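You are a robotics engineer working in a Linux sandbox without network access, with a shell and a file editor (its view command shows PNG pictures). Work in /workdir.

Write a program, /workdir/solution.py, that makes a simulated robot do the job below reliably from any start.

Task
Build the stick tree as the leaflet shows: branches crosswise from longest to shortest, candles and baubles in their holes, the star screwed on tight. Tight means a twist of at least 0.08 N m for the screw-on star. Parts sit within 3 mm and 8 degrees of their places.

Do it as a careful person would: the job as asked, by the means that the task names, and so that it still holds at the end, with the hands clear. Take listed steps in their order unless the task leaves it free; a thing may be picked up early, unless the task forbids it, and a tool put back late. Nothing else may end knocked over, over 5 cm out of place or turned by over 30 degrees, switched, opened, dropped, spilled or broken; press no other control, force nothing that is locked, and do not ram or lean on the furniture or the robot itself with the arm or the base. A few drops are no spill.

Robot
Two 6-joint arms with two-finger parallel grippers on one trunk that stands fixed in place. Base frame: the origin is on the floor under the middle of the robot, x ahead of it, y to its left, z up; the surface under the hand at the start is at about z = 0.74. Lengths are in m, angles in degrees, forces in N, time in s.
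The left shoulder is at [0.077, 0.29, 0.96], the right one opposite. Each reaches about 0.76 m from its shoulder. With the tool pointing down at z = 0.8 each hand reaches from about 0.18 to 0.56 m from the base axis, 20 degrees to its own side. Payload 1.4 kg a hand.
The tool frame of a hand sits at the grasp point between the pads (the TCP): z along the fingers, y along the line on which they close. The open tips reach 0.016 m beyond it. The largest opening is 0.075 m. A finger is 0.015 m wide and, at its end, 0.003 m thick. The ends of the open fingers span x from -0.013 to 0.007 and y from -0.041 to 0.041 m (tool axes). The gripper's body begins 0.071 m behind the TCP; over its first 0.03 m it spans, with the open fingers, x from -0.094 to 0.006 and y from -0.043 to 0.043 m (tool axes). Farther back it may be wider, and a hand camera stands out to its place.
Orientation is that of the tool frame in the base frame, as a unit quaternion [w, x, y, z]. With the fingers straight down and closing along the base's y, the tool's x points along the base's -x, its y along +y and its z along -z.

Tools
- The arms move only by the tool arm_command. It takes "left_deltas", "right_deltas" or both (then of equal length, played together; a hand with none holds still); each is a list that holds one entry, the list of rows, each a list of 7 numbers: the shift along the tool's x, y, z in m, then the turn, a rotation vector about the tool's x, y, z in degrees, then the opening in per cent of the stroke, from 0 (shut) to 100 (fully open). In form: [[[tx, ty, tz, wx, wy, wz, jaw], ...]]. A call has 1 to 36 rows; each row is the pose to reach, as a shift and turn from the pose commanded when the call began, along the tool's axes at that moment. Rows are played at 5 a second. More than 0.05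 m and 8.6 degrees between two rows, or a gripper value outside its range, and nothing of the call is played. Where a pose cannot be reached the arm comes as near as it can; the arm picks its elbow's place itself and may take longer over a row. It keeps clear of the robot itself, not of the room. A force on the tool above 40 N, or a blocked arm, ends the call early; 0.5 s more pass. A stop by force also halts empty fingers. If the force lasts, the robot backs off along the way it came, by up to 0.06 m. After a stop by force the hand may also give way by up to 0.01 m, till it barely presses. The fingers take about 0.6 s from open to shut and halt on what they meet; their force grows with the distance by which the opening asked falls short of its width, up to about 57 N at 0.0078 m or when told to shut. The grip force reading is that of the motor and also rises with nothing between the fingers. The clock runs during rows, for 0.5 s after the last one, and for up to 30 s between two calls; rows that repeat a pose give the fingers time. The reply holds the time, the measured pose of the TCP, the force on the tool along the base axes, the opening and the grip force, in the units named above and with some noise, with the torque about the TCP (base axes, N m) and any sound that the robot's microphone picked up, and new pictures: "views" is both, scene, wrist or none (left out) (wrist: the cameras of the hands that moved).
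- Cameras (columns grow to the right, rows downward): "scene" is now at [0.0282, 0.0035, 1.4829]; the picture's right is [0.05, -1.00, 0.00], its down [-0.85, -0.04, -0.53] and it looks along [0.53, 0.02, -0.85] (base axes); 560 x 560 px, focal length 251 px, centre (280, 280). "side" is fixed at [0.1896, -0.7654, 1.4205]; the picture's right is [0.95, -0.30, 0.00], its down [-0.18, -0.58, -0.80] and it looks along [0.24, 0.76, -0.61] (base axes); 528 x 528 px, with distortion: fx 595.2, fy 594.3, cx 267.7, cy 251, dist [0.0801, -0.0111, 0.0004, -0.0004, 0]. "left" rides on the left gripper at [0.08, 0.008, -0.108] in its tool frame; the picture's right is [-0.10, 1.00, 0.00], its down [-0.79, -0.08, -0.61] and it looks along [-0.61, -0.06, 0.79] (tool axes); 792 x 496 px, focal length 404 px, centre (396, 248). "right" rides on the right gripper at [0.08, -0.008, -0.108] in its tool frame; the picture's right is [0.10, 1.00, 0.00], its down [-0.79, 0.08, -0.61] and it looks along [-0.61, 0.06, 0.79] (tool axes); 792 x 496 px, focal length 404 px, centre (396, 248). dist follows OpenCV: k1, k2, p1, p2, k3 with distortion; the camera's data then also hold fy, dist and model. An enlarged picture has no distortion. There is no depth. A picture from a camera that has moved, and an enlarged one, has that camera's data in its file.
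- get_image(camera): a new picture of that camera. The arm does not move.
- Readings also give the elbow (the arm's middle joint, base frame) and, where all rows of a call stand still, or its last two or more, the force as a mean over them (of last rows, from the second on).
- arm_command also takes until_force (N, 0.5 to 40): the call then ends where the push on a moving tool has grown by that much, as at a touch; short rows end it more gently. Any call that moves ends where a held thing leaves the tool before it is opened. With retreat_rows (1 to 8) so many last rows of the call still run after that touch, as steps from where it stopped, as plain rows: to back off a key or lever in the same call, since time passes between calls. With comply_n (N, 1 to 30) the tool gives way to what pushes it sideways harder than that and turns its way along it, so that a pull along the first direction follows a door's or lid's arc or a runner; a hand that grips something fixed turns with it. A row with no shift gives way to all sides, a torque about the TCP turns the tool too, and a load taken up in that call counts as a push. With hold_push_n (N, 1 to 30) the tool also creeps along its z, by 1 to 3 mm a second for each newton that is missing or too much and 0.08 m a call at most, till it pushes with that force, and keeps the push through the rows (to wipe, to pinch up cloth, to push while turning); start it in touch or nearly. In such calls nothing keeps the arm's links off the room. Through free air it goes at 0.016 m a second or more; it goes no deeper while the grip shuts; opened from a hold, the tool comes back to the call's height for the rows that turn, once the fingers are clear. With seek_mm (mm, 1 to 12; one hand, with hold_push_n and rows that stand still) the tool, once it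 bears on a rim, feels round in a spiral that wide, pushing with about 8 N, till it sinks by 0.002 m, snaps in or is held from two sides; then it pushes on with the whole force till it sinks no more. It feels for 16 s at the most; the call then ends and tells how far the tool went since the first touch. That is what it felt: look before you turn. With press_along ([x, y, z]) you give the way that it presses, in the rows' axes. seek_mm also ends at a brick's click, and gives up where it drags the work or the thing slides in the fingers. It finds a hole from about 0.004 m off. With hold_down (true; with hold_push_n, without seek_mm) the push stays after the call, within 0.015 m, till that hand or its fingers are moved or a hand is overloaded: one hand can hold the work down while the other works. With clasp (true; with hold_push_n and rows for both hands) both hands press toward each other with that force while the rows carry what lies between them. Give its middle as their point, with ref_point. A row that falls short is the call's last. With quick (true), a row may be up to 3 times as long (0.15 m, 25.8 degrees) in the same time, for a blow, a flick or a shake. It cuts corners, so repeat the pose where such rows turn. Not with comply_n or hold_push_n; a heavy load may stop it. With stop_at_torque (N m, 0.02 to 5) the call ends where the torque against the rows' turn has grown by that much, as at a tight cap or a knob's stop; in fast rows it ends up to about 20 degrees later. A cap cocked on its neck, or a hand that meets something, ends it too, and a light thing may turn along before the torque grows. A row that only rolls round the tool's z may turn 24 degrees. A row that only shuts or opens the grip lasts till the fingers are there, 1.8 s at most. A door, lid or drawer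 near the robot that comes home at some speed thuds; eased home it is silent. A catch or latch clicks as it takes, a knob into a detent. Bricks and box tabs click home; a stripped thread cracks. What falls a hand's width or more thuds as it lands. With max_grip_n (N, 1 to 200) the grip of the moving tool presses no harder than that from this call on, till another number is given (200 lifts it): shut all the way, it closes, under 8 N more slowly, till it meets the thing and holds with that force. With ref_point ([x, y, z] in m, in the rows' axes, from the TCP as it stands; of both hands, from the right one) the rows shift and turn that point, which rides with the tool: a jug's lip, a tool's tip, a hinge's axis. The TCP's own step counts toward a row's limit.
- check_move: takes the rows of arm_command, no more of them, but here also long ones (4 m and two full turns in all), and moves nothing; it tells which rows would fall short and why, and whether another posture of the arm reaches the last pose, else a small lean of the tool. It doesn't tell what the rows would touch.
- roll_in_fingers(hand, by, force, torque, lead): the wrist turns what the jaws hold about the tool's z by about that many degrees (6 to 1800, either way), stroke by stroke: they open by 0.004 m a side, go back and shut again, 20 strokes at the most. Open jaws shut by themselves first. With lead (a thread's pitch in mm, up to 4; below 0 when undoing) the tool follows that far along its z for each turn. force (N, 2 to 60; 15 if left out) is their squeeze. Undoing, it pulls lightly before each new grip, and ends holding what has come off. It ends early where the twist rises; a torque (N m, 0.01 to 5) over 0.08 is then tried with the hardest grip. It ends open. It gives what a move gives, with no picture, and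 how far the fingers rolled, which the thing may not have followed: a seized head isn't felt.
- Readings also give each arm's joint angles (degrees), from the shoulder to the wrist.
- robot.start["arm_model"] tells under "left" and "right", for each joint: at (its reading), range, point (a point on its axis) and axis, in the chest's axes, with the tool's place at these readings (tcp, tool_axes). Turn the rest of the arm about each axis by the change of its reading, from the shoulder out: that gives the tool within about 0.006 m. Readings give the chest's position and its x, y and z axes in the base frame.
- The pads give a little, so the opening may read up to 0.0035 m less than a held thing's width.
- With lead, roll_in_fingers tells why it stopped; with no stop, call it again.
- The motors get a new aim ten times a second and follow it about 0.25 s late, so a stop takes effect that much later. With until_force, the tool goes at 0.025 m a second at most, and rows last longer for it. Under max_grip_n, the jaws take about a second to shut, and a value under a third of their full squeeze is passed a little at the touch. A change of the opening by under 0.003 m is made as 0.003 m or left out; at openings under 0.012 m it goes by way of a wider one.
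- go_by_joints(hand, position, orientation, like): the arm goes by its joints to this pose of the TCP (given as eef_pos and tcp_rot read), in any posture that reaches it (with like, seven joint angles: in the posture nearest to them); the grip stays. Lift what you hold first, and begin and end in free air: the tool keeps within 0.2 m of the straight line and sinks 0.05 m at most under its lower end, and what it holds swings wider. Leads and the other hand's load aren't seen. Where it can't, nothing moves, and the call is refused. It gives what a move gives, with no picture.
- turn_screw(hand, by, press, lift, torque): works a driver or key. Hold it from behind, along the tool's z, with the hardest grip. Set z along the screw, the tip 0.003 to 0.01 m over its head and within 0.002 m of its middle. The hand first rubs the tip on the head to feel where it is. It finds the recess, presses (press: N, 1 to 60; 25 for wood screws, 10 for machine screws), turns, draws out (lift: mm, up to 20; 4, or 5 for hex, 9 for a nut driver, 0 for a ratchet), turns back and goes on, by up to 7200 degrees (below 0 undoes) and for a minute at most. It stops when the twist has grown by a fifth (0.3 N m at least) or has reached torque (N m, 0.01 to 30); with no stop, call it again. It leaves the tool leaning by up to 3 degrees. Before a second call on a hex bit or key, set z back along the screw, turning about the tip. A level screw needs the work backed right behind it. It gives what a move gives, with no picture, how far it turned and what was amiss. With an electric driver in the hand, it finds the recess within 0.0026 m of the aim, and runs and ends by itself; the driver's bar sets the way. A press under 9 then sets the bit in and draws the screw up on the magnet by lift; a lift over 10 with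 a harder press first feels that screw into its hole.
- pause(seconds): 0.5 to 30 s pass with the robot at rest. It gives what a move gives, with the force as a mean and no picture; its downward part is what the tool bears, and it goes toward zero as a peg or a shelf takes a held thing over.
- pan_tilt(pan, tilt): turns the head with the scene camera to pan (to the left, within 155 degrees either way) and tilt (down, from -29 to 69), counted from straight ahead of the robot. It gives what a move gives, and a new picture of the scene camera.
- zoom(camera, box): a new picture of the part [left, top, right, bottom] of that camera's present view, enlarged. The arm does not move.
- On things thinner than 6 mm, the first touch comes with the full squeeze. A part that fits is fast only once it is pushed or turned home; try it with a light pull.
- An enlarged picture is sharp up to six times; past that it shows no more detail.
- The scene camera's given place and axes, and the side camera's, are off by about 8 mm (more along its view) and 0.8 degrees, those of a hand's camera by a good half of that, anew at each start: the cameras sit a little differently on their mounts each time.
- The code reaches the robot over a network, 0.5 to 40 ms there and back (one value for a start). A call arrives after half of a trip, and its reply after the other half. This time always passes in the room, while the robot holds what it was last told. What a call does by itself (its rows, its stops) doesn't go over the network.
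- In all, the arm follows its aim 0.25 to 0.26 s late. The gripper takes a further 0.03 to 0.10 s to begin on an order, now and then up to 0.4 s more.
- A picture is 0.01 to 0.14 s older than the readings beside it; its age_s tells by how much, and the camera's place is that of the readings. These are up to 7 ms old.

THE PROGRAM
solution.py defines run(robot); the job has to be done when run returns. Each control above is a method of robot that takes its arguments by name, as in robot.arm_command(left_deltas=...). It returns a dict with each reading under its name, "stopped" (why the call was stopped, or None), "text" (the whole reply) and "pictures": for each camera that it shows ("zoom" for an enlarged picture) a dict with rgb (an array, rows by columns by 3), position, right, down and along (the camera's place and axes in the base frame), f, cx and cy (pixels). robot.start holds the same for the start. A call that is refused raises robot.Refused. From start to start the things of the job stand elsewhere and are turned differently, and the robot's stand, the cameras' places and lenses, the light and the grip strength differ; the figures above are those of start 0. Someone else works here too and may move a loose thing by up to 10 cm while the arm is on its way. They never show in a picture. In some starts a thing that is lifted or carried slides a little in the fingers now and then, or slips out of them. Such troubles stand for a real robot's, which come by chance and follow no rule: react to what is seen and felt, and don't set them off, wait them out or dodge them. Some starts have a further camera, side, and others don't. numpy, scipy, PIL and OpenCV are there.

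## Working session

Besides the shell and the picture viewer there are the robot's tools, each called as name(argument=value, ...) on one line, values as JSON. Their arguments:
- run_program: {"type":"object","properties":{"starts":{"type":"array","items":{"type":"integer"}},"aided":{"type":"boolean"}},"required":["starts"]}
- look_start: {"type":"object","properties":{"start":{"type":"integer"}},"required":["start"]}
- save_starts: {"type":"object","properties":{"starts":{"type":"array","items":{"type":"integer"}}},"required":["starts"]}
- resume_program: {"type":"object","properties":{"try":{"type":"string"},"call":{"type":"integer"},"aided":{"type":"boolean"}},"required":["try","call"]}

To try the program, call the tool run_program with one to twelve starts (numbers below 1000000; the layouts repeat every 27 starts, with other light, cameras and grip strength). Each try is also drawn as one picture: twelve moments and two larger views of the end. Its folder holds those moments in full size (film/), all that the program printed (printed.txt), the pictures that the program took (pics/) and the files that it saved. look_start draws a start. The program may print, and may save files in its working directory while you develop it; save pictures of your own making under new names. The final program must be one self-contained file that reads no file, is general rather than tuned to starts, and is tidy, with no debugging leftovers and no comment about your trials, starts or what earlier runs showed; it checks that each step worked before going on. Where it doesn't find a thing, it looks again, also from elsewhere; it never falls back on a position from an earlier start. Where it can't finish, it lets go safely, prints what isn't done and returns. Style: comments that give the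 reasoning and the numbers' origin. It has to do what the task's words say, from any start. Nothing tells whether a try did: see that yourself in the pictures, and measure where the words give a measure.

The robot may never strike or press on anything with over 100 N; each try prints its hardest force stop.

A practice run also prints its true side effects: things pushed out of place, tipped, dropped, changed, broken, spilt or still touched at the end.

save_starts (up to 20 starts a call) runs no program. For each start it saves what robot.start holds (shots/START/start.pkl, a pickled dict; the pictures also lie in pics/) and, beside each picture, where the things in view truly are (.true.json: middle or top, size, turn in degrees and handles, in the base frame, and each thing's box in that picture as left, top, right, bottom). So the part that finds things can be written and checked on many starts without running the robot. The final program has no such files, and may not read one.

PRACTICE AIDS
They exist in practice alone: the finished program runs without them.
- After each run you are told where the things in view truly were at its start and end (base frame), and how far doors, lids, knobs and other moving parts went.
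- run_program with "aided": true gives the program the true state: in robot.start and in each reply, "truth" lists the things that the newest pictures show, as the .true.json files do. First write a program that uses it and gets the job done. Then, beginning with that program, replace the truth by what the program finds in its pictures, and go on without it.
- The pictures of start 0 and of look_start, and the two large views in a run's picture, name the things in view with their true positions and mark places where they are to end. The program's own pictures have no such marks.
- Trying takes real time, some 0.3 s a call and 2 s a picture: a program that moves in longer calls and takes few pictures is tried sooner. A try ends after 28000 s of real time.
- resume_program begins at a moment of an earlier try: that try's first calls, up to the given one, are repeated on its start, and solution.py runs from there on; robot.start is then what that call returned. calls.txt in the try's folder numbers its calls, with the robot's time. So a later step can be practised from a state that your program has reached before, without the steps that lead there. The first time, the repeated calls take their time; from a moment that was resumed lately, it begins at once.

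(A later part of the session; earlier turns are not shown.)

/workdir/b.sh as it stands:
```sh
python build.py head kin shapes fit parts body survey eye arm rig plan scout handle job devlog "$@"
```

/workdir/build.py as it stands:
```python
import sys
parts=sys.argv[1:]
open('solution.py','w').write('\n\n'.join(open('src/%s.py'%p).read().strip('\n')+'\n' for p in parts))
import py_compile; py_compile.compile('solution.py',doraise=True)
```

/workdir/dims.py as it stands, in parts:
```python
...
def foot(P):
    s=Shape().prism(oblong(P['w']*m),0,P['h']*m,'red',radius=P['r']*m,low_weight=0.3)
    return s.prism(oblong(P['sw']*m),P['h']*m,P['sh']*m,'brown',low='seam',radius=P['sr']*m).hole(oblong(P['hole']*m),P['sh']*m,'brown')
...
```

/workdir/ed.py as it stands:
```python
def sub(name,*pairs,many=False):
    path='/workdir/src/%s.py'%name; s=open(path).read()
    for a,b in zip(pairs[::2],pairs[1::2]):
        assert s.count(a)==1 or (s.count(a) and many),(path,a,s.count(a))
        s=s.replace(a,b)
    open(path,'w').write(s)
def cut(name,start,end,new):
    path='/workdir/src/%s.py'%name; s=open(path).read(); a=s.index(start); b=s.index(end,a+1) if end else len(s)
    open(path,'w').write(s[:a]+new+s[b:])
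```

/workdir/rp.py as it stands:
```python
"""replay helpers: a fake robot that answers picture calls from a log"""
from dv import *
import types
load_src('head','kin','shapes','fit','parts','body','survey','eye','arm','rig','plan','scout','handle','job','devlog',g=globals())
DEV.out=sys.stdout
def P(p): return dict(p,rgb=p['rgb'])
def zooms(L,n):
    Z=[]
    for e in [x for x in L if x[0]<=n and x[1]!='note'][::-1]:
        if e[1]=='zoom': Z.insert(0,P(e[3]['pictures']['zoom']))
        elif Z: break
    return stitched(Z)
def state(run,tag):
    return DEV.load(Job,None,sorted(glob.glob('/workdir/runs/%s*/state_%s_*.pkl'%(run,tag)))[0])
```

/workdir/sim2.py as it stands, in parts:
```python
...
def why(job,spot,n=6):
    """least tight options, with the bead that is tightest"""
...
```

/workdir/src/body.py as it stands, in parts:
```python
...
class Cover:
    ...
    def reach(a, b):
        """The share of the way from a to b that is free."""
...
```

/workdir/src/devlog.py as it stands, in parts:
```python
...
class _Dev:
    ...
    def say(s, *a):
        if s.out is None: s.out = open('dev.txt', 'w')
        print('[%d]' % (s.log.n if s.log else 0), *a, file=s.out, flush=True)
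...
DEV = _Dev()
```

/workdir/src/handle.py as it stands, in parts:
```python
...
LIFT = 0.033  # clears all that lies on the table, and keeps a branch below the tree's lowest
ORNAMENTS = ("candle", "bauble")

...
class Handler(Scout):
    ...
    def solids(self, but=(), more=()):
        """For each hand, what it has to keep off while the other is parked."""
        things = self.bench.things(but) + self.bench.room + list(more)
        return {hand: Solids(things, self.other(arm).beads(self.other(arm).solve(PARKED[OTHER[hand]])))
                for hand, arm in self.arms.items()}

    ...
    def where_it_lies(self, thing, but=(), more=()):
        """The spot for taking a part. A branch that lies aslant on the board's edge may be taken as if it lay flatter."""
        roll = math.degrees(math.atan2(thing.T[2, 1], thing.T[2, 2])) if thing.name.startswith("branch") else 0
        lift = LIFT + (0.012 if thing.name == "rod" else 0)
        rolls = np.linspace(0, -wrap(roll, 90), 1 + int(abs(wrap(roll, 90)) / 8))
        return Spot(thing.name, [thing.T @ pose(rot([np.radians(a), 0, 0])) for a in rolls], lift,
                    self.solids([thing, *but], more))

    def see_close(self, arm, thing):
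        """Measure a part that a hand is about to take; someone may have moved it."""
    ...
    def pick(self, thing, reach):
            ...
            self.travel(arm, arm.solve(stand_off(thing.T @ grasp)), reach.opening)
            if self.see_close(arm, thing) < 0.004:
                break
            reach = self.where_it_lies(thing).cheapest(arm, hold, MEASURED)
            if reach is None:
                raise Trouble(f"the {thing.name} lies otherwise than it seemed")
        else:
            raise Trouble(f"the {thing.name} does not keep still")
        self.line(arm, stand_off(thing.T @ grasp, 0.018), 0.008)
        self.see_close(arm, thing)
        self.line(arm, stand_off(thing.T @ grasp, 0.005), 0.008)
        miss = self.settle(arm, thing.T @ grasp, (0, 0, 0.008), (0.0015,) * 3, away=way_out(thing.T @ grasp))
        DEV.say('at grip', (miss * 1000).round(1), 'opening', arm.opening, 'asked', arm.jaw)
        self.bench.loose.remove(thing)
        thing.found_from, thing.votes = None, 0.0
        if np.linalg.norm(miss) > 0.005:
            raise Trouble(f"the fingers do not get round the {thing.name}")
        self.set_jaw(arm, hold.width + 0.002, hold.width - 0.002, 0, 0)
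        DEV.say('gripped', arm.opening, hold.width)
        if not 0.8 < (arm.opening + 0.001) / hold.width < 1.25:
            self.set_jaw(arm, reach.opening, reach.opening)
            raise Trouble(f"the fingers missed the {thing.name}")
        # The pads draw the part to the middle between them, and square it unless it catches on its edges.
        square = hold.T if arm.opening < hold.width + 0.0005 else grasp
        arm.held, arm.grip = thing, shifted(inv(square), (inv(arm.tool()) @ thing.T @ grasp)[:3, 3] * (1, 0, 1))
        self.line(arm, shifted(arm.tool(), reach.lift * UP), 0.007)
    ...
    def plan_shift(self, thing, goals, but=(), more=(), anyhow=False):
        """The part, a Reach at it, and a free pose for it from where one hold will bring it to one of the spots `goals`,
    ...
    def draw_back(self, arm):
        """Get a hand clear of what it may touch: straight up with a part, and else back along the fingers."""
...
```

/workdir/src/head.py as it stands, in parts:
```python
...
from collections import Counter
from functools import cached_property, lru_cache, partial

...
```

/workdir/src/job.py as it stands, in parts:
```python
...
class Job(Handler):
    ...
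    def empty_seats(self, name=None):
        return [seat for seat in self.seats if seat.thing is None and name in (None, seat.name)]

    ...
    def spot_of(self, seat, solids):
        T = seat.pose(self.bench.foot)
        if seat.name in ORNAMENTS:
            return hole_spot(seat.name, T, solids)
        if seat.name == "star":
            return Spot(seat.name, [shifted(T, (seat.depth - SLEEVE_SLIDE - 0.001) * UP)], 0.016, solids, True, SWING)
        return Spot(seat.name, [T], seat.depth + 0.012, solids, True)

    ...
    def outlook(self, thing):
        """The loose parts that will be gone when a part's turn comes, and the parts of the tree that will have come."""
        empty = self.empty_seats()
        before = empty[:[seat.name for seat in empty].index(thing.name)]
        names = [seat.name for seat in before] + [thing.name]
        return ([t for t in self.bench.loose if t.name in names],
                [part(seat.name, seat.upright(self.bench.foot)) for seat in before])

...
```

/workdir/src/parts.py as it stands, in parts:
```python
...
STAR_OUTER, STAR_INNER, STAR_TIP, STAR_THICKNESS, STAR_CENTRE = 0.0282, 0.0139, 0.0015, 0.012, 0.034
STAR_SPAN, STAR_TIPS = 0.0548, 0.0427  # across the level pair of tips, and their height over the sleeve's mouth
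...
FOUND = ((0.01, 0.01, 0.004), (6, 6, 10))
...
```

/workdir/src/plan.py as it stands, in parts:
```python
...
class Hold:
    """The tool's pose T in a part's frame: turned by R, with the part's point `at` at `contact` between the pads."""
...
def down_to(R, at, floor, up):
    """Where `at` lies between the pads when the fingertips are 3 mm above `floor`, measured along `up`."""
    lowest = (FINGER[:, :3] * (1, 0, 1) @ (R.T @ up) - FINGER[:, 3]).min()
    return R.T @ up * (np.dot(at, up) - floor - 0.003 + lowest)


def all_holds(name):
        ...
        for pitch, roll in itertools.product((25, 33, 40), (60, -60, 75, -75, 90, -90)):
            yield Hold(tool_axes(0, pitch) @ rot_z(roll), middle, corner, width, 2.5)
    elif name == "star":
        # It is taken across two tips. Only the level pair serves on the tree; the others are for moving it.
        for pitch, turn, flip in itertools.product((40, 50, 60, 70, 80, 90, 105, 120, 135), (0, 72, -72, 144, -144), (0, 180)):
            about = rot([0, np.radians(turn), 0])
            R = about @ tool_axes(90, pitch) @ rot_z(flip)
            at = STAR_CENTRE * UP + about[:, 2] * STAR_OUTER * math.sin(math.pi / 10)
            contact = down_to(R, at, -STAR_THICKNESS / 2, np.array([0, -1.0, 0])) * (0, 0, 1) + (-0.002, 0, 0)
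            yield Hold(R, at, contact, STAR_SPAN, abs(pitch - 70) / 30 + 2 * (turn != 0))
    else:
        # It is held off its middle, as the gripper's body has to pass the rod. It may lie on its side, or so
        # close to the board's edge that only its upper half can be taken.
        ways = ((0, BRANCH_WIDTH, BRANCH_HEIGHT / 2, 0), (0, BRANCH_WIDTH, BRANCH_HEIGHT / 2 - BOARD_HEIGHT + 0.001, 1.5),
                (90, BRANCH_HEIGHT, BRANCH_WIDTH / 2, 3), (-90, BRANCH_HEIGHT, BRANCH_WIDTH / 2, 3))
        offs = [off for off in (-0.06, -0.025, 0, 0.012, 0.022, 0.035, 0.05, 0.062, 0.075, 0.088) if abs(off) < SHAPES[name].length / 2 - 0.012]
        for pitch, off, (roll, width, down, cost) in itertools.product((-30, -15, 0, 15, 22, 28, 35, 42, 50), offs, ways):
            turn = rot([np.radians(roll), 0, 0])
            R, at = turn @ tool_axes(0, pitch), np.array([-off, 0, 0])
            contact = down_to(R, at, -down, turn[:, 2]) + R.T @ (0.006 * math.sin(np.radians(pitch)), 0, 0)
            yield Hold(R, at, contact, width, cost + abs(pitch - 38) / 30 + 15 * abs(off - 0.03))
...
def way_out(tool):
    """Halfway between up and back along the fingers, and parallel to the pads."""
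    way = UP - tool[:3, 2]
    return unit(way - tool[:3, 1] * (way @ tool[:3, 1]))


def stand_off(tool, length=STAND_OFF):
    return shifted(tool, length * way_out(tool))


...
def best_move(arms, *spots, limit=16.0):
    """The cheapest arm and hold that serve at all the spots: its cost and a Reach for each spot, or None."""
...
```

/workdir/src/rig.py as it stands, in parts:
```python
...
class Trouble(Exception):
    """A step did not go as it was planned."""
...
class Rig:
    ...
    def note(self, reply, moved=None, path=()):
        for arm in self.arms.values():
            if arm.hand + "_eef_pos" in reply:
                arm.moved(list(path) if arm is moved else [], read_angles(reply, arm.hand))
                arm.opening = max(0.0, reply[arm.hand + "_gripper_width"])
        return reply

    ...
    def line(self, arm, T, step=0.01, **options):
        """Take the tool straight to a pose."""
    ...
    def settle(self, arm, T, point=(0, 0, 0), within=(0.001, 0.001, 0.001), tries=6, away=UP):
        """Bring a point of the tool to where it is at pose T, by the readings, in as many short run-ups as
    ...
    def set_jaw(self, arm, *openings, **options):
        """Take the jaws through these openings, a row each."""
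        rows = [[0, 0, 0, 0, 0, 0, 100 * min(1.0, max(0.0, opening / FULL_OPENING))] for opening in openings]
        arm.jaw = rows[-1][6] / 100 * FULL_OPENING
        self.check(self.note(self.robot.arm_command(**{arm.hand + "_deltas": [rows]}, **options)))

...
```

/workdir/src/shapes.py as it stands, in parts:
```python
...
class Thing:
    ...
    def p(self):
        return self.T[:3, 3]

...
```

```bash
cd /workdir && cat src/survey.py; cat src/parts.py
```

```text
# ---------------------------------------------------------------- finding the parts

BOARD_TOP = 0.749  # the task gives the table at 0.74; the arms' calibration takes up any difference


def stitched(pictures):
    """Enlarged pictures from one camera as one picture, blended where they overlap."""
    f = pictures[0]["f"]
    spans = np.array([[-p["cx"], -p["cy"], p["rgb"].shape[1] - p["cx"], p["rgb"].shape[0] - p["cy"]]
                      for p in pictures]) * [[f / p["f"]] for p in pictures]
    corner = spans[:, :2].min(0)
    size = tuple(int(v) for v in spans[:, 2:].max(0) - corner)
    total = np.zeros((size[1], size[0], 4), np.float32)
    for picture, span in zip(pictures, spans):
        ramps = [np.minimum(np.arange(1, n + 1), np.arange(n, 0, -1)) for n in picture["rgb"].shape[:2]]
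        weight = np.outer(*ramps).astype(np.float32)[..., None]
        k = f / picture["f"]
        move = np.column_stack([k * np.eye(2), span[:2] - corner + (k - 1) / 2])
        total += cv2.warpAffine(np.dstack([picture["rgb"] * weight, weight]), move, size)
    rgb = np.rint(total[..., :3] / np.maximum(total[..., 3:], 1e-6)).astype(np.uint8)
    return dict(pictures[0], rgb=rgb, cx=-corner[0], cy=-corner[1])


def patches(mask, least):
    """The pixels (column, row) of each connected patch with at least so many, largest first."""
    count, labels, stats, _ = cv2.connectedComponentsWithStats(mask.astype(np.uint8))
    found = []
    for i in sorted(range(1, count), key=lambda i: -stats[i, 4]):
        x, y, w, h, area = stats[i]
        if area >= least:
            found.append(np.argwhere(labels[y:y + h, x:x + w] == i)[:, ::-1] + (x, y))
    return found


def silhouettes(view, things, grow=0):
    """The pixels that the things cover."""
    mask = np.zeros(view.rgb.shape[:2], np.uint8)
    for thing in things:
        for corners in thing.shape.corners:
            uv, depth = view.project(apply(thing.T, corners))
            if depth.min() > 0.02:
                cv2.fillConvexPoly(mask, cv2.convexHull(np.rint(uv).astype(np.int32)), 1)
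    return cv2.dilate(mask, np.ones((2 * grow + 1,) * 2, np.uint8)) > 0


def agreement(traces):
    """The share of all the traces' points that lie on a clear colour step."""
    weights = [t.weight.sum() for t in traces]
    return float(np.dot(weights, [t.agreement() for t in traces]) / max(sum(weights), 8))


def best_fit(views, guesses, others, search, keep=3):
    """The guess that suits the views best once it is fitted, with its agreement."""
    if len(guesses) > keep:
        def promise(guess):
            traces = [Trace(view, guess, others, max(4, view.pixels(search / 2, guess.p)), 5) for view in views]
            return sum(t.weight.sum() * t.best_shift(1)[1] for t in traces if t.n) / max(8, sum(t.weight.sum() for t in traces))
        guesses = sorted(guesses, key=promise, reverse=True)[:keep]
    scores = []
    for guess in guesses:
        before, pairs = guess.T, [(view, guess) for view in views]
        scores.append(agreement(fit(pairs, others, search, (3, 2, 1.2), 5)) - 0.006 * surprise(guess, before))
    return guesses[int(np.argmax(scores))], max(scores)


def find_foot(view):
    """The foot's pose from the red patch that comes nearest to its plate's size, or None."""
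    found = []
    for pixels in patches(paint_match(view.soft, "red") > 0.5, 100):
        (x, y), sides, angle = cv2.minAreaRect(view.on_level(pixels, BOARD_TOP + 0.018)[:, :2].astype(np.float32))
        found.append((abs(np.array(sides) - 0.118).max(), pose(rot_z(wrap(angle, 90)), (x, y, BOARD_TOP))))
    misfit, T = min(found, key=lambda f: f[0], default=(1, None))
    return T if misfit < 0.025 else None


def find_leaflet(view, frame):
    """The leaflet, at the pose behind the board where its outline is whitest inside against outside."""
    corners = leaflet_card(np.eye(4)).shape.corners[0][:4]
    rim = np.vstack([np.linspace(a, b, 12)[1:-1] for a, b in zip(corners, np.roll(corners, -1, 0))])
    inward = 0.04 * (corners.mean(0) - rim)
    places = np.array([(x, y, -BOARD_HEIGHT) for x in np.arange(0.15, 0.38, 0.005) for y in np.arange(-0.3, 0.4, 0.007)])
    found = []
    for yaw in np.arange(-30, 31, 1.5):
        points = apply(frame, places[:, None, None] + np.stack([rim + inward, rim - inward], 1) @ rot_z(yaw).T)
        white = view.colours(view.project(points)[0]) @ (-1, 0, 2)
        merit = np.tanh((white[..., 0] - white[..., 1]) / 60).sum(1)
        found.append((merit.max(), pose(rot_z(yaw), places[merit.argmax()])))
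    return leaflet_card(frame @ max(found, key=lambda f: f[0])[1])


class Bench:
    """All that is known of the table: what is fixed, the loose parts and the parts that are built in."""

    def __init__(self, frame):
        self.frame = frame
        self.fixed = fixtures(frame)
        self.room = [surroundings(frame), robot_stand()]
        self.foot = part("foot", frame.copy(), None)
        self.loose, self.built = [], []
        # With their margin, ways through free air keep over the height of a lying part, in case one is not known.
        self.carpet = Thing(Shape().box((1.2, 3.0), -0.3, 0.014, (0.385, 0)), frame)

    def things(self, but=()):
        return [t for t in self.fixed + [self.foot] + self.built + self.loose if not any(t is b for b in but)]

    def floor(self, p):
        """The height of the board or table under a point."""
        x, y, _ = apply(inv(self.frame), p)
        return BOARD_TOP if -0.170 < x < 0.149 and abs(y) < 0.4 else BOARD_TOP - BOARD_HEIGHT

    def on_floor(self, view, uv, height):
        """Where a sight line is `height` above the board or table."""
        return view.on_level(uv, self.floor(view.on_level(uv, BOARD_TOP + height)) + height)

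    def on_table(self, p):
        x, y, _ = apply(inv(self.frame), p)
        return -0.26 < x < 0.45 and abs(y) < 0.75

    def rack_holes(self):
        """Each hole's rack, and the pose of an ornament in it."""
        return [(rack, rack.T @ pose(None, (0, y, RACK_HEIGHT - STEM_LENGTH)))
                for rack in self.fixed if rack.name == "rack" for y in RACK_HOLES]

    def unexplained(self, view, mask, least, covers):
        """Patches in a mask, of at least `least` square metres, that no known thing accounts for."""
        found = []
        for pixels in patches(mask & ~silhouettes(view, [t for t in self.things() if t.name != "board"], 2), 12):
            p = view.on_level(pixels.mean(0), BOARD_TOP + 0.01)
            area = len(pixels) * (np.linalg.norm(p - view.camera.p) / view.f) ** 2
            ahead = (p - view.camera.p) @ view.camera.T[:3, 2] > 0
            if ahead and area > least and self.on_table(p) and not hidden(view.camera.p, p[None], covers, 0)[0]:
                found.append((pixels, area))
        return found

    def branch_guesses(self, view, names, covers):
        """For each square hole in green, and each green patch, the branches that could lie there."""
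        for pixels, _ in self.unexplained(view, paint_match(view.soft, "green") > 0.5, 4e-4, covers):
            mask = np.zeros(view.rgb.shape[:2], np.uint8)
            mask[pixels[:, 1], pixels[:, 0]] = 1
            filled = np.zeros_like(mask)
            cv2.drawContours(filled, cv2.findContours(mask, cv2.RETR_EXTERNAL, cv2.CHAIN_APPROX_SIMPLE)[0], -1, 1, -1)
            scale = view.f / np.linalg.norm(view.on_level(pixels.mean(0), BOARD_TOP) - view.camera.p)
            dark = (filled > 0) & (view.soft[..., 1] < 0.5 * np.percentile(view.soft[mask > 0, 1], 70))
            holes = [h.mean(0) for h in patches(dark, 6e-5 * scale ** 2) if np.ptp(h, axis=0).max() < 0.024 * scale]
            for seed, height in [(h, BRANCH_HEIGHT) for h in holes] + [(pixels.mean(0), 0.013)]:
                # Its heading is the one along which a strip stays green farthest to both sides.
                p = view.on_level(seed, BOARD_TOP + height)
                yaws, steps = np.radians(np.arange(0, 180, 1.5)), np.arange(-0.14, 0.1401, 0.002)
                along = np.column_stack([np.cos(yaws), np.sin(yaws), 0 * yaws])[:, None, None]
                strip = p + along * steps[:, None, None] + np.cross(UP, along) * np.array([-0.009, 0.009])[:, None]
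                uv = np.clip(np.rint(view.project(strip)[0]).astype(int), 0, view.size - 1)
                green = filled[uv[..., 1], uv[..., 0]].all(2)
                reach = np.array([side[:, len(steps) // 2:].cumprod(1).sum(1) for side in (green, green[:, ::-1])])
                best = np.flatnonzero(reach.sum(0) >= reach.sum(0).max() - 2)
                yaw = np.degrees(np.angle(np.exp(2j * yaws[best]).sum()) / 2)
                lengths = 0.004 * reach[:, best].max(1) - 0.006
                rolls = (0,) if height == BRANCH_HEIGHT else (0, np.pi / 2)
                yield [part(name, pose(rot_z(yaw) @ rot([roll, 0, 0]), (*p[:2], BOARD_TOP + 0.009)))
                       for name in names for roll in rolls if abs(SHAPES[name].length - lengths).min() < 0.02]

    def postures(self, eye, ball):
        """A bauble whose ball is on the line from `eye` to `ball` stands on its stem, or lies with the stem any way round."""
        def at(z):
            return eye + (ball - eye) * (z - eye[2]) / (ball[2] - eye[2])

        ways = [(np.eye(3), BALL_CENTRE)] + [(rot_z(yaw) @ resting("bauble")[0], BALL_RADIUS) for yaw in range(0, 360, 12)]
        return [part("bauble", pose(R, at(self.floor(at(BOARD_TOP + height)) + height) - BALL_CENTRE * R[:, 2]), FOUND_LYING if i else FOUND)
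                for i, (R, height) in enumerate(ways)]

    def weigh_postures(self, view, bauble, covers):
        """One view may show neither a bauble's thin stem nor how high its ball is, so the views vote on its posture."""
        guesses, others = self.postures(bauble.found_from, apply(bauble.T, BALL_CENTRE * UP)), self.things([bauble]) + covers
        millimetre = 0.001 * view.f / np.linalg.norm(bauble.p - view.camera.p)
        traces = [Trace(view, guess, others, 3 + int(3 * millimetre), 2 * millimetre) for guess in guesses]
        shares = np.array([trace.best_shift(1 + int(millimetre))[1] if trace.n else 0 for trace in traces])
        votes = (shares - 0.2) * [trace.weight.sum() for trace in traces]  # stray edges give about 0.2
        if votes.max() > 3:
            bauble.votes = 0.9 * bauble.votes + votes + 3.0 * (np.arange(len(votes)) == 0)  # a shadow may pass for a stem
            best = guesses[np.argmax(bauble.votes)]
            if best.T[:3, 2] @ bauble.T[:3, 2] < 0.95:
                bauble.score = agreement(fit([(view, best)], others, 0.003, (2, 1.2), 4))
                bauble.T, bauble.doubt = best.T, FOUND

    def guesses(self, view, kind, names, covers):
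        """Groups of poses, each group for one place where a part of this kind may be."""
        if kind == "branch":
            yield from self.branch_guesses(view, names, covers)
        elif kind == "rod":
            yield [part(kind, self.fixed[0].T.copy(), SEATED)]
        elif kind == "candle":
            yield from ([part(kind, T, SEATED)] for _, T in self.rack_holes())
        elif kind == "bauble":
            for pixels, area in self.unexplained(view, paint_match(view.soft, "red") > 0.5, 0.8e-4, covers):
                if area < 6e-4:
                    bauble = self.postures(view.camera.p, view.on_level(pixels.mean(0), BOARD_TOP))[0]
                    bauble.found_from = view.camera.p
                    self.weigh_postures(view, bauble, covers)
                    yield [bauble]
        elif kind == "star":
            # In bright light the star is as pale as the wood, but always yellower than what is round it.
            yellow = np.clip(view.soft[..., :2].min(2) - view.soft[..., 2], 0, 255).astype(np.uint8)
            mask = yellow > cv2.medianBlur(yellow, 2 * int(0.08 * view.f) + 1) + 22.0
            for pixels, area in self.unexplained(view, mask, 4e-4, covers):
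                p = self.on_floor(view, pixels.mean(0), 0.010) - 0.004 * UP
                turns = [rot_z(yaw) @ LYING @ rot_z(90) for yaw in range(0, 360, 12)]
                if area < 25e-4:
                    yield [part(kind, pose(R, p - 0.032 * R[:, 2])) for R in turns]

    def find_tree(self, view, covers, least=0.002):
        """Follow the foot, with all that is built on it, if it has gone farther than `least`. Returns the fit's score."""
        tries = []
        for search, turn in ((0.004, 0), (0.004, -8), (0.03, 0), (0.03, -25), (0.03, 25), (0.11, 0)):
            move = turned(np.eye(4), np.radians(turn) * UP, self.foot.p)
            foot = part("foot", move @ self.foot.T, ((search, search, 0.0001), (0.02, 0.02, 5)))
            riders = [Thing(t.shape, move @ t.T, carrier=foot) for t in self.built]
            tries.append((agreement(fit([(view, foot)], riders + self.fixed + covers, search, (5, 3, 2, 1.2), 5)), foot.T))
            if tries[-1][0] > 0.7:
                break
        score, T = max(tries, key=lambda t: t[0])
        far, turn = gap(T, self.foot.T)
        if score > 0.45 and max(far, turn / 1000) > least:  # a degree moves its edges by a millimetre
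            for thing in self.built:
                thing.T, thing.doubt = T @ inv(self.foot.T) @ thing.T, TOUCHED
            self.foot.T, self.foot.doubt = T, SLID
        return score

    def look_over(self, view, wanted, covers):
        """Bring the parts up to date from a view. `wanted` names all that should lie about."""
        covers = covers + self.room[1:]
        self.find_tree(view, covers)
        for thing in list(self.loose):
            trace, = fit([(view, thing.copy(NUDGED))], self.things([thing]) + covers, 0, (1.5,), 5)
            if trace.n > 0.4 * trace.expected > 0 and trace.agreement() < (0.45 if thing.name == "bauble" else 0.7):
                self.loose.remove(thing)
        for kind in ("branch", "star", "bauble", "candle", "rod"):
            for _ in range(2):  # a part that lies against another shows better once that one is known
                missing = [name for name in self.missing(wanted) if name.startswith(kind)]
                groups = self.guesses(view, kind, sorted(set(missing)), covers) if missing else ()
                found = [best_fit([view], group, self.things() + covers, 0.004, 4) for group in groups if group]
                for thing, score in sorted(found, key=lambda f: -f[1]):
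                    if score > 0.45 and thing.name in missing and not self.taken(thing):
                        thing.score = score
                        self.loose.append(thing)
                        missing.remove(thing.name)

    def missing(self, wanted):
        return list((Counter(wanted) - Counter(t.name for t in self.loose)).elements())

    def taken(self, thing):
        """Whether another part already fills this one's middle."""
        middle = np.append(apply(thing.T, thing.shape.beads[:, :3].mean(0)), 0)[None]
        return bool(self.loose + self.built) and Solids(self.loose + self.built).gap(middle) < 0.001
# ---------------------------------------------------------------- the kit
# Sizes are measured from enlarged pictures of the parts. Each part's z is its upright direction.

BRANCH_LENGTHS = (0.250, 0.225, 0.200, 0.175, 0.150, 0.125, 0.100, 0.075)
BRANCH_WIDTH, BRANCH_HEIGHT, SQUARE_HOLE = 0.028, 0.020, 0.013
ORNAMENT_ON = {0: "candle", 1: "candle", 4: "bauble", 5: "bauble"}  # by the branch's level, as on the leaflet
ROUND_HOLE, HOLE_FROM_END = 0.0067, 0.011
SOCKET_TOP, SOCKET_DEPTH, BOARD_HEIGHT = 0.060, 0.040, 0.009
ROD_WIDTH, ROD_SHAFT, ROD_NECK, ROD_LENGTH = 0.012, 0.198, 0.202, 0.212
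STEM_WIDTH, STEM_LENGTH, CHAMFER = 0.006, 0.013, 0.0013
CANDLE_WIDTH, CANDLE_TOP, FLAME_TOP = 0.013, 0.0485, 0.064
BALL_RADIUS, BALL_CENTRE = 0.0095, 0.0217
STAR_OUTER, STAR_INNER, STAR_TIP, STAR_THICKNESS, STAR_CENTRE = 0.0282, 0.0139, 0.0015, 0.012, 0.034
STAR_SPAN, STAR_TIPS = 0.0548, 0.0427  # across the level pair of tips, and their height over the sleeve's mouth
SLEEVE_WIDTH, SLEEVE_SLIDE, STAR_SEAT = 0.016, 0.0042, 0.0014  # its way over the stud to the thread; its last height over the top branch
RACK_HEIGHT, RACK_HOLES = 0.0147, (-0.0825, -0.0275, 0.0275, 0.0825)


def foot_shape():
    s = Shape().prism(oblong(0.114), 0, 0.020, "red", radius=0.003, low_weight=0.3)
    s.prism(oblong(0.0378), 0.020, SOCKET_TOP, "brown", low="seam", radius=0.0003)
    s.hole(oblong(0.0131), SOCKET_TOP, "brown")
    return s.box((0.114, 0.114), 0, 0.020).box((0.0378, 0.0378), 0.020, SOCKET_TOP)


def block_shape(x, y, height, holes=()):
    s = Shape().prism(oblong(x, y), 0, height, "brown", low_weight=0.3).box((x, y), 0, height)
    for at in holes:
        s.hole(circle(ROUND_HOLE, (0, at)), height, "brown")
    return s


def rod_shape():
    s = Shape().prism(oblong(ROD_WIDTH), 0.002, ROD_SHAFT, "wood")
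    s.prism(oblong(0.75 * ROD_WIDTH), 0, 0.002, "any", taper=1 / 0.75, high=None)
    s.prism(oblong(ROD_WIDTH), ROD_SHAFT, ROD_NECK, "wood", taper=0.75, low=None)
    s.prism(circle(0.006), ROD_NECK, ROD_LENGTH - 0.0013, "brass", smooth=True, low=None, high=None)
    s.prism(circle(0.006), ROD_LENGTH - 0.0013, ROD_LENGTH, "brass", taper=0.6, smooth=True, low=None)
    return s.box((ROD_WIDTH, ROD_WIDTH), 0, ROD_NECK).post(0.006, ROD_NECK, ROD_LENGTH)


def branch_shape(level):
    length = BRANCH_LENGTHS[level]
    s = Shape().prism(oblong(length, BRANCH_WIDTH), -BRANCH_HEIGHT / 2, BRANCH_HEIGHT / 2, "green", radius=0.0004,
                      end_weight=3)  # only the ends tell the branches apart
    for up in (1, -1):
        s.hole(oblong(SQUARE_HOLE), up * BRANCH_HEIGHT / 2, "green", up, weight=3)
    for end in (-1, 1) if level in ORNAMENT_ON else ():
        s.hole(circle(ROUND_HOLE, (end * (length / 2 - HOLE_FROM_END), 0)), BRANCH_HEIGHT / 2, "green")
    s.length = length
    return s.box((length, BRANCH_WIDTH), -BRANCH_HEIGHT / 2, BRANCH_HEIGHT / 2)


def stem_shape():
    s = Shape().prism(circle(STEM_WIDTH), CHAMFER, STEM_LENGTH, "wood", smooth=True, low=None, high=None)
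    s.prism(circle(STEM_WIDTH / 1.5), 0, CHAMFER, "wood", taper=1.5, smooth=True, high=None)
    return s.post(STEM_WIDTH, 0, STEM_LENGTH)


def candle_shape():
    s = stem_shape().prism(circle(CANDLE_WIDTH), STEM_LENGTH, CANDLE_TOP, "white", smooth=True)
    s.prism(circle(0.0045), CANDLE_TOP, 0.054, "flame", taper=1.5, smooth=True, low=None, high=None)
    s.prism(circle(0.0068), 0.054, FLAME_TOP, "flame", taper=0.25, smooth=True, low=None, high=None)
    return s.post(CANDLE_WIDTH, STEM_LENGTH, CANDLE_TOP).post(0.007, CANDLE_TOP, FLAME_TOP)


def bauble_shape():
    s = stem_shape().ball((0, 0, BALL_CENTRE), BALL_RADIUS, "red")
    return s.post(2 * BALL_RADIUS, BALL_CENTRE - BALL_RADIUS, BALL_CENTRE + BALL_RADIUS)


def star_shape():
    """The star stands in its x-z plane, on the mouth of its sleeve."""
    frame, half = pose(rot([np.pi / 2, 0, 0]), (0, 0, STAR_CENTRE)), STAR_THICKNESS / 2
    arms = [pose(rot_z(90 + 72 * i)) for i in range(5)]
    notch = STAR_INNER * np.array([math.cos(math.pi / 5), math.sin(math.pi / 5), 0])
    ray = np.array([(STAR_OUTER, -STAR_TIP / 2, 0), (STAR_OUTER, STAR_TIP / 2, 0), notch])
    outline = np.vstack([apply(arm, ray) for arm in arms])[:, :2]
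    s = Shape().prism(outline, -half, half, "yellow", convex=False, frame=frame)
    for arm in arms:
        s.lump(apply(frame @ arm, [p + z * UP for p in (*ray, notch * (1, -1, 1), -notch * (1, 0, 0)) for z in (-half, half)]))
        s.box((0.018, 0.014), -half, half, (0.009, 0), frame @ arm).box((0.01, 0.006), -half, half, (0.023, 0), frame @ arm)
    s.prism(circle(SLEEVE_WIDTH), 0, 0.014, "brass", smooth=True, high=None)
    s.prism(circle(SLEEVE_WIDTH), 0.014, 0.021, "brass", taper=0.55, smooth=True, low=None, high=None)
    return s.hole(circle(0.0063), 0, "brass", -1).post(SLEEVE_WIDTH, 0, 0.02)


SHAPES = {"foot": foot_shape(), "rod": rod_shape(), "candle": candle_shape(), "bauble": bauble_shape(), "star": star_shape()}
SHAPES.update({f"branch {i + 1}": branch_shape(i) for i in range(len(BRANCH_LENGTHS))})

# How far a fit may move a part (m along, degrees about the base axes): one that was just found, one that
# stands in a hole, and one that was measured before.
FOUND = ((0.01, 0.01, 0.004), (6, 6, 10))
FOUND_LYING = ((0.01, 0.01, 0.001), (2, 2, 10))
SEATED = ((0.001, 0.001, 0.0005), (1, 1, 2))
NUDGED = (0.001, 1)
TOUCHED = ((0.002, 0.002, 0.001), (1.5, 1.5, 2.5))  # the play in the holes lets the parts of the tree shift so far
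DRIFT = (0.0003, 0.3)  # added after each look, so that old pictures fade
FLAT_DRIFT = ((0.0003, 0.0003, 0.00001), (0.002, 0.002, 0.3))
SLID = ((0.002, 0.002, 0.0001), (0.02, 0.02, 1.5))  # the foot, once the tree has been touched


def part(name, T, doubt=FOUND):
    return Thing(SHAPES[name], T, doubt, name)


LYING = rot([0, np.pi / 2, 0])  # lays a part's upright direction along x


def resting(name):
    """A turn in which a part rests on a level top, and how high its origin is then."""
    tilt = np.radians(72)  # a bauble lies on its ball and the end of its stem
    return {"rod": (LYING, ROD_WIDTH / 2), "candle": (LYING, CANDLE_WIDTH / 2),
            "bauble": (rot([0, tilt, 0]), BALL_RADIUS - BALL_CENTRE * math.cos(tilt)),
            "star": (LYING @ rot_z(90), SLEEVE_WIDTH / 2)}.get(name, (np.eye(3), BRANCH_HEIGHT / 2))


def fixtures(frame):
    """The rod's holder, the racks and the board, in the frame of the place where the foot is set out."""
    def at(x, y):
        return frame @ pose(None, (x, y, 0))

    rack = block_shape(0.027, 0.205, RACK_HEIGHT, RACK_HOLES)
    board = Shape().prism(oblong(0.319, 0.800), -BOARD_HEIGHT, 0, "wood", low=None).box((0.319, 0.800), -0.03, 0)
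    return [Thing(block_shape(0.032, 0.036, 0.0297), at(0.125, 0.075), name="holder"),
            Thing(rack, at(0.1233, 0.2477), name="rack"), Thing(rack, at(0.1233, -0.2477), name="rack"),
            Thing(board, at(-0.0105, 0), name="board")]


def surroundings(frame):
    """What the arms have to keep off besides the kit: the table, the peg, the tray and the walls."""
    s = Shape().box((1.2, 3.0), -0.3, -BOARD_HEIGHT, (0.385, 0)).post(0.006, -0.003, 0.009, (0.123, -0.075))
    s.box((0.13, 0.11), -0.02, 0.02, (0.25, -0.185))
    s.box((0.2, 3.0), 0, 1.0, (0.57, 0)).box((3.0, 0.2), -0.5, 1.0, (0, 0.75))
    return Thing(s, frame, name="room")


def leaflet_card(T):
    """The leaflet is an A3 card that leans back by 30 degrees. T is the middle of its lower edge."""
    face = pose(rot([0, np.radians(-60), 0]))
    s = Shape().box((0.3, 0.43), -0.12, 0.004, (0.15, 0), face)
    s.lump([*apply(face, [(0, -0.21, 0), (0.297, -0.21, 0), (0.297, 0.21, 0), (0, 0.21, 0)]), (0.16, -0.21, 0), (0.16, 0.21, 0)])
    return Thing(s, T, name="leaflet")


def robot_stand():
    """The plate that the arms stand on, and the post of the head."""
    s = Shape().box((0.26, 0.94), 0.82, 0.895, (0.035, 0)).post(0.09, 0.85, 1.6).post(0.2, 1.4, 1.62, (0.02, 0))
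    s.lump(list(itertools.product((-0.095, 0.168), (-0.47, 0.47), (0.82, 0.895))))
    return Thing(s, np.eye(4), name="stand")
```

```bash
cd /workdir && cp -r src src_bak8 && python - <<'E'
from ed import *
cut('handle','''        self.line(arm, stand_off(thing.T @ grasp, 0.018), 0.008)
''','''        self.set_jaw(arm, hold.width + 0.002''','''        pads, aside = (0, 0, 0.008), max(0.0015, reach.play / 2)
        for attempt in range(3):
            self.line(arm, stand_off(thing.T @ grasp, JUST_OVER), 0.008, free=not attempt)
            self.see_close(arm, thing)
            tool = thing.T @ grasp
            self.settle(arm, stand_off(tool, JUST_OVER), pads, (aside, aside, 0.003), 3, way_out(tool))
            self.line(arm, stand_off(tool, 0.005), 0.007)
            miss = self.settle(arm, tool, pads, (0.0015,) * 3, 6, way_out(tool))
            DEV.say('at grip', (miss * 1000).round(1), 'opening', arm.opening, 'asked', arm.jaw)
            thing.doubt = FOUND
            if np.linalg.norm(miss) < 0.005:
                break
        else:
            raise Trouble(f"the fingers do not get round the {thing.name}")
        self.bench.loose.remove(thing)
        thing.found_from, thing.votes = None, 0.0
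''')
sub('handle','''ORNAMENTS = ("candle"''','''JUST_OVER = 0.024  # this far back from a hold the fingertips are clear of the part
ORNAMENTS = ("candle"''',
'''        for arm in self.arms.values():
            self.draw_back(arm)
''','''        for arm in self.arms.values():
            with suppress(Trouble):  # the search for a free way may still get it out
                self.draw_back(arm)
''')
sub('head','from functools','from contextlib import suppress\nfrom functools')
sub('plan','''            contact = down_to(R, at, -STAR_THICKNESS / 2, np.array([0, -1.0, 0])) * (0, 0, 1) + (-0.002, 0, 0)
            yield Hold(R, at, contact, STAR_SPAN, abs(pitch - 70) / 30 + 2 * (turn != 0))
''','''            for higher in (0, 0.002):
                contact = down_to(R, at, higher - STAR_THICKNESS / 2, np.array([0, -1.0, 0])) * (0, 0, 1) + (-0.002, 0, 0)
                yield Hold(R, at, contact, STAR_SPAN, abs(pitch - 70) / 30 + 2 * (turn != 0) + 500 * higher)
''')
E
sh b.sh xa; export OMP_NUM_THREADS=1; (python sim2.py "range(0,14)" 0 0 > tmp/s2a.txt 2>&1 &) ; cat t66.py; python t66.py; sed -n 1,80p src/body.py
```

```text
from sim2 import *
job=state('023_start0','n1')
for a in job.arms.values(): a.body_margin=0.01; print(a.model[BASE])
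for t in job.bench.loose:
    if t.name=='star':
        sp=job.where_it_lies(t); print(t.p,t.T[:3,2],best_move(job.arms.values(),sp)); why(job,sp)
job=state('023_start9','n1')
for a in job.arms.values(): a.body_margin=0.01; print(a.model[BASE])
job.bench.loose=[t for t in job.bench.loose if t.name!='bauble']
R=rot_z(16)@resting('bauble')[0]; t=part('bauble',pose(R,np.array([0.641,-0.383,0.7495])-BALL_CENTRE*R[:,2])); job.bench.loose.append(t)
sp=job.where_it_lies(t); print(t.p,best_move(job.arms.values(),sp)); why(job,sp)
[ 0.0173 -0.0078 -0.002   0.0011 -0.0241 -0.    ]
[-0.0026 -0.0094  0.0026  0.0036 -0.0131 -0.    ]
[0.5996 0.022  0.7567] [-0.8569 -0.5147 -0.0285] None
   left az -41 p 20 ytilt  2 room 17 hc 3.0 rank 0 [ 15. -13.  39.] g/need 0.86 at0 gap 0.0017 [  3.  32. -10.] [0.575 0.042 0.778] [-30.  67.  47. -39.  -3. -10.]
   left az -41 p 20 ytilt  2 room 16 hc 2.0 rank 0 [ 14. -11.  39.] g/need 0.31 at0 gap 0.0006 [  3. -30.  14.] [ 0.541 -0.009  0.751] [-30.  68.  47. -40.  -3. -10.]
   right az  67 p 31 ytilt -1 room 1 hc 4.7 rank 0 [  0. -10.  34.] g/need 0.37 at0 gap 0.0007 [ 3. 30. 14.] [0.545 0.021 0.752] [ 29.  77.  63. -39.  18.  34.]
   left az -77 p 29 ytilt  2 room 18 hc 4.7 rank 0 [ -1. -10.  34.] g/need 0.12 at0 gap 0.0002 [  3. -30.  14.] [ 0.543 -0.007  0.751] [-27.  68.  46. -42. -22. -46.]
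   right az  31 p 32 ytilt  0 room 31 hc 1.3 rank 0 [ -0. -10.  51.] g/need -0.01 at0 gap -0.0001 [ -44.   -0. -240.] [ 0.48  -0.05   0.993] [ 31.  62.  33. -60.   0.  -1.]
   left az  -5 p 31 ytilt  1 room 31 hc 4.7 rank 0 [ -0. -10.  34.] g/need -0.11 at0 gap -0.0007 [  83.    8. -115.] [0.441 0.023 0.821] [-33.  62.  33. -55.  14.  24.]
[-0.0163  0.0048  0.0007  0.0024 -0.0226  0.    ]
[-0.0147  0.0061 -0.0065  0.0007 -0.0187  0.    ]
[ 0.6212 -0.3887  0.7428] (7.244413968919315, <rp.Reach object at 0x7ff35754ce10>)
   right az  -6 p 32 ytilt -4 room 25 hc 3.6 rank 0 [-11.   1.  18.] g/need 1.44 at0 gap 0.0021 [ 3. 12. 14.] [ 0.64  -0.371  0.744] [ -7.  66.  40. -56.  -3.   3.]
   right az -23 p 32 ytilt  6 room 26 hc 4.9 rank 0 [-11.   1.  19.] g/need 1.16 at0 gap 0.0017 [  3. -12.  14.] [ 0.634 -0.392  0.743] [ -9.  65.  39. -57.  -2. -15.]
   right az  34 p 28 ytilt -9 room 12 hc 3.6 rank 0 [-11.  -1.  18.] g/need 0.91 at0 gap 0.0013 [ 3. 12. 14.] [ 0.632 -0.376  0.743] [ -9.  72.  53. -43.  11.  43.]
   right az -28 p 41 ytilt -4 room 39 hc 4.9 rank 0 [-11.   1.  19.] g/need 0.58 at0 gap 0.0034 [  83.   -8. -115.] [ 0.509 -0.319  0.791] [ -4.  60.  26. -71. -18. -16.]
   right az  11 p 32 ytilt-14 room 26 hc 2.2 rank 0 [-11.   0.  18.] g/need 0.20 at0 gap 0.0003 [ 3. 12. 14.] [ 0.636 -0.373  0.742] [ -6.  65.  39. -57.  -4.  22.]
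   right az  53 p 28 ytilt-18 room 23 hc 4.9 rank 0 [-11.  -1.  19.] g/need 0.02 at0 gap 0.0000 [ 3. 12. 14.] [ 0.631 -0.38   0.742] [ -8.  67.  42. -49.  11.  62.]
# ---------------------------------------------------------------- room for the arms
# An arm is a string of beads (x, y, z, radius), measured from pictures that one hand took of the other.

FULL_OPENING = 0.075
BODY_CORNER = np.array([0.16, 0.431, 0.85])  # of the box that the robot keeps its commands out of, as check_move tells it


def finger_beads():
    """One finger with its pad at y = 0. Rows: tool z, least and most x, thickness."""
    rows = ((0.0142, -0.009, 0.005, 0.0036), (0.009, -0.014, 0.0055, 0.004), (0.003, -0.019, 0.006, 0.0046),
            (-0.003, -0.024, 0.006, 0.0056), (-0.010, -0.030, 0.0065, 0.0075), (-0.019, -0.037, 0.007, 0.011),
            (-0.030, -0.050, 0.008, 0.015), (-0.046, -0.096, 0.009, 0.021))
    return np.array([(x, t / 2, z, t / 2) for z, low, high, t in rows
                     for x in np.linspace(low + t / 2, high - t / 2, int((high - low) / max(t, 0.0055)) + 1)])


def palm_beads(hand):
    beads = [(x, y, -0.070, 0.015) for x in np.linspace(-0.083, -0.011, 4) for y in np.linspace(-0.033, 0.033, 4)]
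    beads += [(-0.044, 0, z, 0.033) for z in (-0.1, -0.125, -0.15, -0.175)] + [(-0.078, 0, -0.1, 0.02)]
    beads += [(x, 0.004 * SIDE[hand], -0.118, 0.013) for x in np.linspace(0, 0.06, 5)]
    return np.array(beads + [(0.083, 0.008 * SIDE[hand], -0.115, 0.019)])


FINGER = finger_beads()
PALM = {hand: palm_beads(hand) for hand in HANDS}


def moved_beads(T, beads):
    return np.column_stack([beads[:, :3] @ T[:3, :3].T + T[:3, 3], beads[:, 3]])


def hand_beads(hand, opening):
    """Both fingers and the gripper's body, in the tool's frame."""
    finger = FINGER + (0, opening / 2, 0, 0)
    return np.vstack([finger, finger * (1, -1, 1, 1), PALM[hand]])


def gap_to_body(beads):
    beyond = np.maximum(abs(beads[:, :3]) - BODY_CORNER, 0)
    return float((np.linalg.norm(beyond, axis=1) - beads[:, 3]).min())


def link_weights():
    """The links' beads as mixtures of shoulder, elbow, forearm's root, wrist, hand's root and the motor that
    stands out from there, with their radii."""
    spans = ((0, 1, 6, 0.042), (1, 2, 2, 0.05), (2, 3, 7, 0.04), (3, 4, 2, 0.045), (4, 5, 3, 0.036))
    rows = [(np.eye(6)[a] * (1 - s) + np.eye(6)[b] * s, r) for a, b, n, r in spans for s in np.linspace(0, 1, n)]
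    return np.array([w for w, _ in rows[1:]]), np.array([r for _, r in rows[1:]])


LINK_MIX, LINK_RADII = link_weights()


def arm_beads(hand, q, carried):
    """The whole arm at joint angles q; `carried` are the beads that ride in the tool's frame."""
    T, points, axes = chain(hand, q)
    root = points[2] + rot(axes[1] * (q[1] - q[2]))[:, 2] * FOREARM[1]
    knots = np.array([points[1], points[2], root, points[3], points[4], points[4] + 0.068 * axes[4]])
    return np.vstack([np.column_stack([LINK_MIX @ knots, LINK_RADII]), moved_beads(T, carried)])


class Solids:
    """Things to keep off, and the beads of another arm, for quick measures of the gap to them."""

    def __init__(self, things, beads=None):
        rows = [(inv(t.T @ T), half, radius) for t in things for T, half, radius in t.shape.solids]
        self.turn = np.hstack([T[:3, :3].T for T, _, _ in rows])
        self.shift = np.hstack([T[:3, 3] for T, _, _ in rows])
        self.half, self.radius = np.hstack([half for _, half, _ in rows]), np.array([r for _, _, r in rows])
        self.beads = beads

    def gaps(self, beads):
        """For each bead, the distance to the nearest solid; below 0 inside one."""
        out = abs(beads[:, :3] @ self.turn + self.shift) - self.half
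        x, y, z = out[:, 0::3], out[:, 1::3], out[:, 2::3]
        far = np.sqrt(np.maximum(x, 0) ** 2 + np.maximum(y, 0) ** 2 + np.maximum(z, 0) ** 2)
        far = (far + np.minimum(np.maximum(np.maximum(x, y), z), 0) - self.radius).min(1)
        if self.beads is not None:
            far = np.minimum(far, (cdist(beads[:, :3], self.beads[:, :3]) - self.beads[:, 3]).min(1))
        return far - beads[:, 3]
```

```bash
cd /workdir && export OMP_NUM_THREADS=1; cat > t67.py <<'E'
from sim2 import *
job=state('023_start0','awake')
for a in job.arms.values(): a.body_margin=0.01
DEV.out=sys.stdout
for t in job.bench.loose:
    if t.name=='star':
        sp=job.where_it_lies(t); print(t.p,t.T[:3,2],job.bench.foot.p,best_move(job.arms.values(),sp)); why(job,sp)
        gone,come=job.outlook(t)
        goals=[job.spot_of(seat,job.solids(gone,come)) for seat in job.empty_seats(t.name)[-2:]]
        t0=time.time(); p=job.plan_shift(t,goals,gone,come); print(p and p[2][:3,3],time.time()-t0)
E
python t67.py; cat tmp/s2a.txt
```

```text
[0.5998 0.0218 0.7569] [-0.8573 -0.5139 -0.0301] [ 0.4555 -0.0093  0.749 ] None
   right az  67 p 31 ytilt -1 room 1 hc 4.7 rank 0 [  0. -10.  34.] g/need 0.42 at0 gap 0.0008 [ 3. 30. 14.] [0.545 0.021 0.752] [ 29.  77.  63. -39.  18.  34.]
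   left az  -5 p 31 ytilt  1 room 31 hc 4.7 rank 0 [ -0. -10.  34.] g/need -0.23 at0 gap -0.0013 [  83.    8. -115.] [0.441 0.023 0.821] [-33.  62.  33. -55.  14.  24.]
   right az  67 p 31 ytilt -1 room -0 hc 3.7 rank 0 [ 1. -9. 33.] g/need -0.33 at0 gap -0.0006 [ 3. 30. 14.] [0.546 0.021 0.75 ] [ 29.  77.  64. -39.  18.  34.]
   left az  -5 p 31 ytilt  1 room 30 hc 3.7 rank 0 [-1. -9. 33.] g/need -0.40 at0 gap -0.0023 [  83.    8. -115.] [0.442 0.022 0.82 ] [-33.  62.  33. -55.  14.  24.]
   left az  31 p 42 ytilt  0 room 20 hc 1.7 rank 0 [-0. -7. 51.] g/need -0.75 at0 gap -0.0015 [  3. -30.  14.] [ 0.577 -0.026  0.749] [-39.  68.  43. -40.  38.  65.]
   right az  31 p 42 ytilt  0 room 51 hc 1.7 rank 0 [-0. -7. 51.] g/need -0.75 at0 gap -0.0015 [  3. -30.  14.] [ 0.577 -0.026  0.749] [ 31.  54.  13. -83.  -0.  -1.]
None 0.04640698432922363
```

```bash
cd /workdir && export OMP_NUM_THREADS=1; python - <<'E'
from ed import *
cut('plan','''            for higher in (0, 0.002):''','''    else:
        # It is held off''','''            up = R.T @ (0, -1, 0)
            x = -0.002 - 0.005 * up[0]  # toward the fingertip's lower corner
            z = (down_to(R, at, -STAR_THICKNESS / 2, R @ up) @ up - x * up[0]) / up[2]
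            yield Hold(R, at, (x, 0, z), STAR_SPAN, abs(pitch - 70) / 30 + 2 * (turn != 0))
''')
E
sh b.sh xa; python t67.py; cat tmp/s2a.txt
```

```text
[0.5998 0.0218 0.7569] [-0.8573 -0.5139 -0.0301] [ 0.4555 -0.0093  0.749 ] (3.514457851985474, <rp.Reach object at 0x7fd9ffc13410>)
   right az  67 p 46 ytilt -1 room 39 hc 4.2 rank 0 [ -0. -11.  34.] g/need 1.82 at0 gap 0.0036 [ 3. 30. 14.] [0.546 0.023 0.754] [ 26.  60.  24. -74.  28.  31.]
   left az  31 p 42 ytilt  0 room 20 hc 0.7 rank 0 [ -0. -12.  51.] g/need 1.56 at2 gap 0.0070 [-85.  39. -46.] [0.565 0.045 0.891] [-39.  68.  44. -39.  38.  65.]
   right az  31 p 42 ytilt  0 room 51 hc 0.7 rank 0 [ -0. -12.  51.] g/need 1.56 at2 gap 0.0070 [-86.  39. -46.] [0.565 0.045 0.891] [ 31.  54.  13. -82.  -0.  -1.]
   left az  -5 p 31 ytilt  1 room 30 hc 3.7 rank 0 [ -1. -13.  32.] g/need 0.09 at0 gap 0.0005 [  83.    8. -115.] [0.443 0.022 0.824] [-33.  62.  34. -54.  14.  24.]
   right az  67 p 31 ytilt -1 room -2 hc 3.7 rank 0 [  1. -13.  32.] g/need 0.49 at2 gap 0.0022 [-83.  11. -70.] [0.573 0.042 0.904] [ 29.  78.  66. -37.  18.  34.]
   left az -41 p 20 ytilt  2 room 15 hc 2.0 rank 0 [ 13. -13.  38.] g/need -0.57 at2 gap -0.0017 [ -1.  38. -46.] [0.573 0.051 0.847] [-30.  68.  49. -39.  -3. -11.]
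[0.3446 0.0881 0.757 ] 1.0680358409881592
0 [0.45 0.  ] ok 9:5 19 s (3)
```

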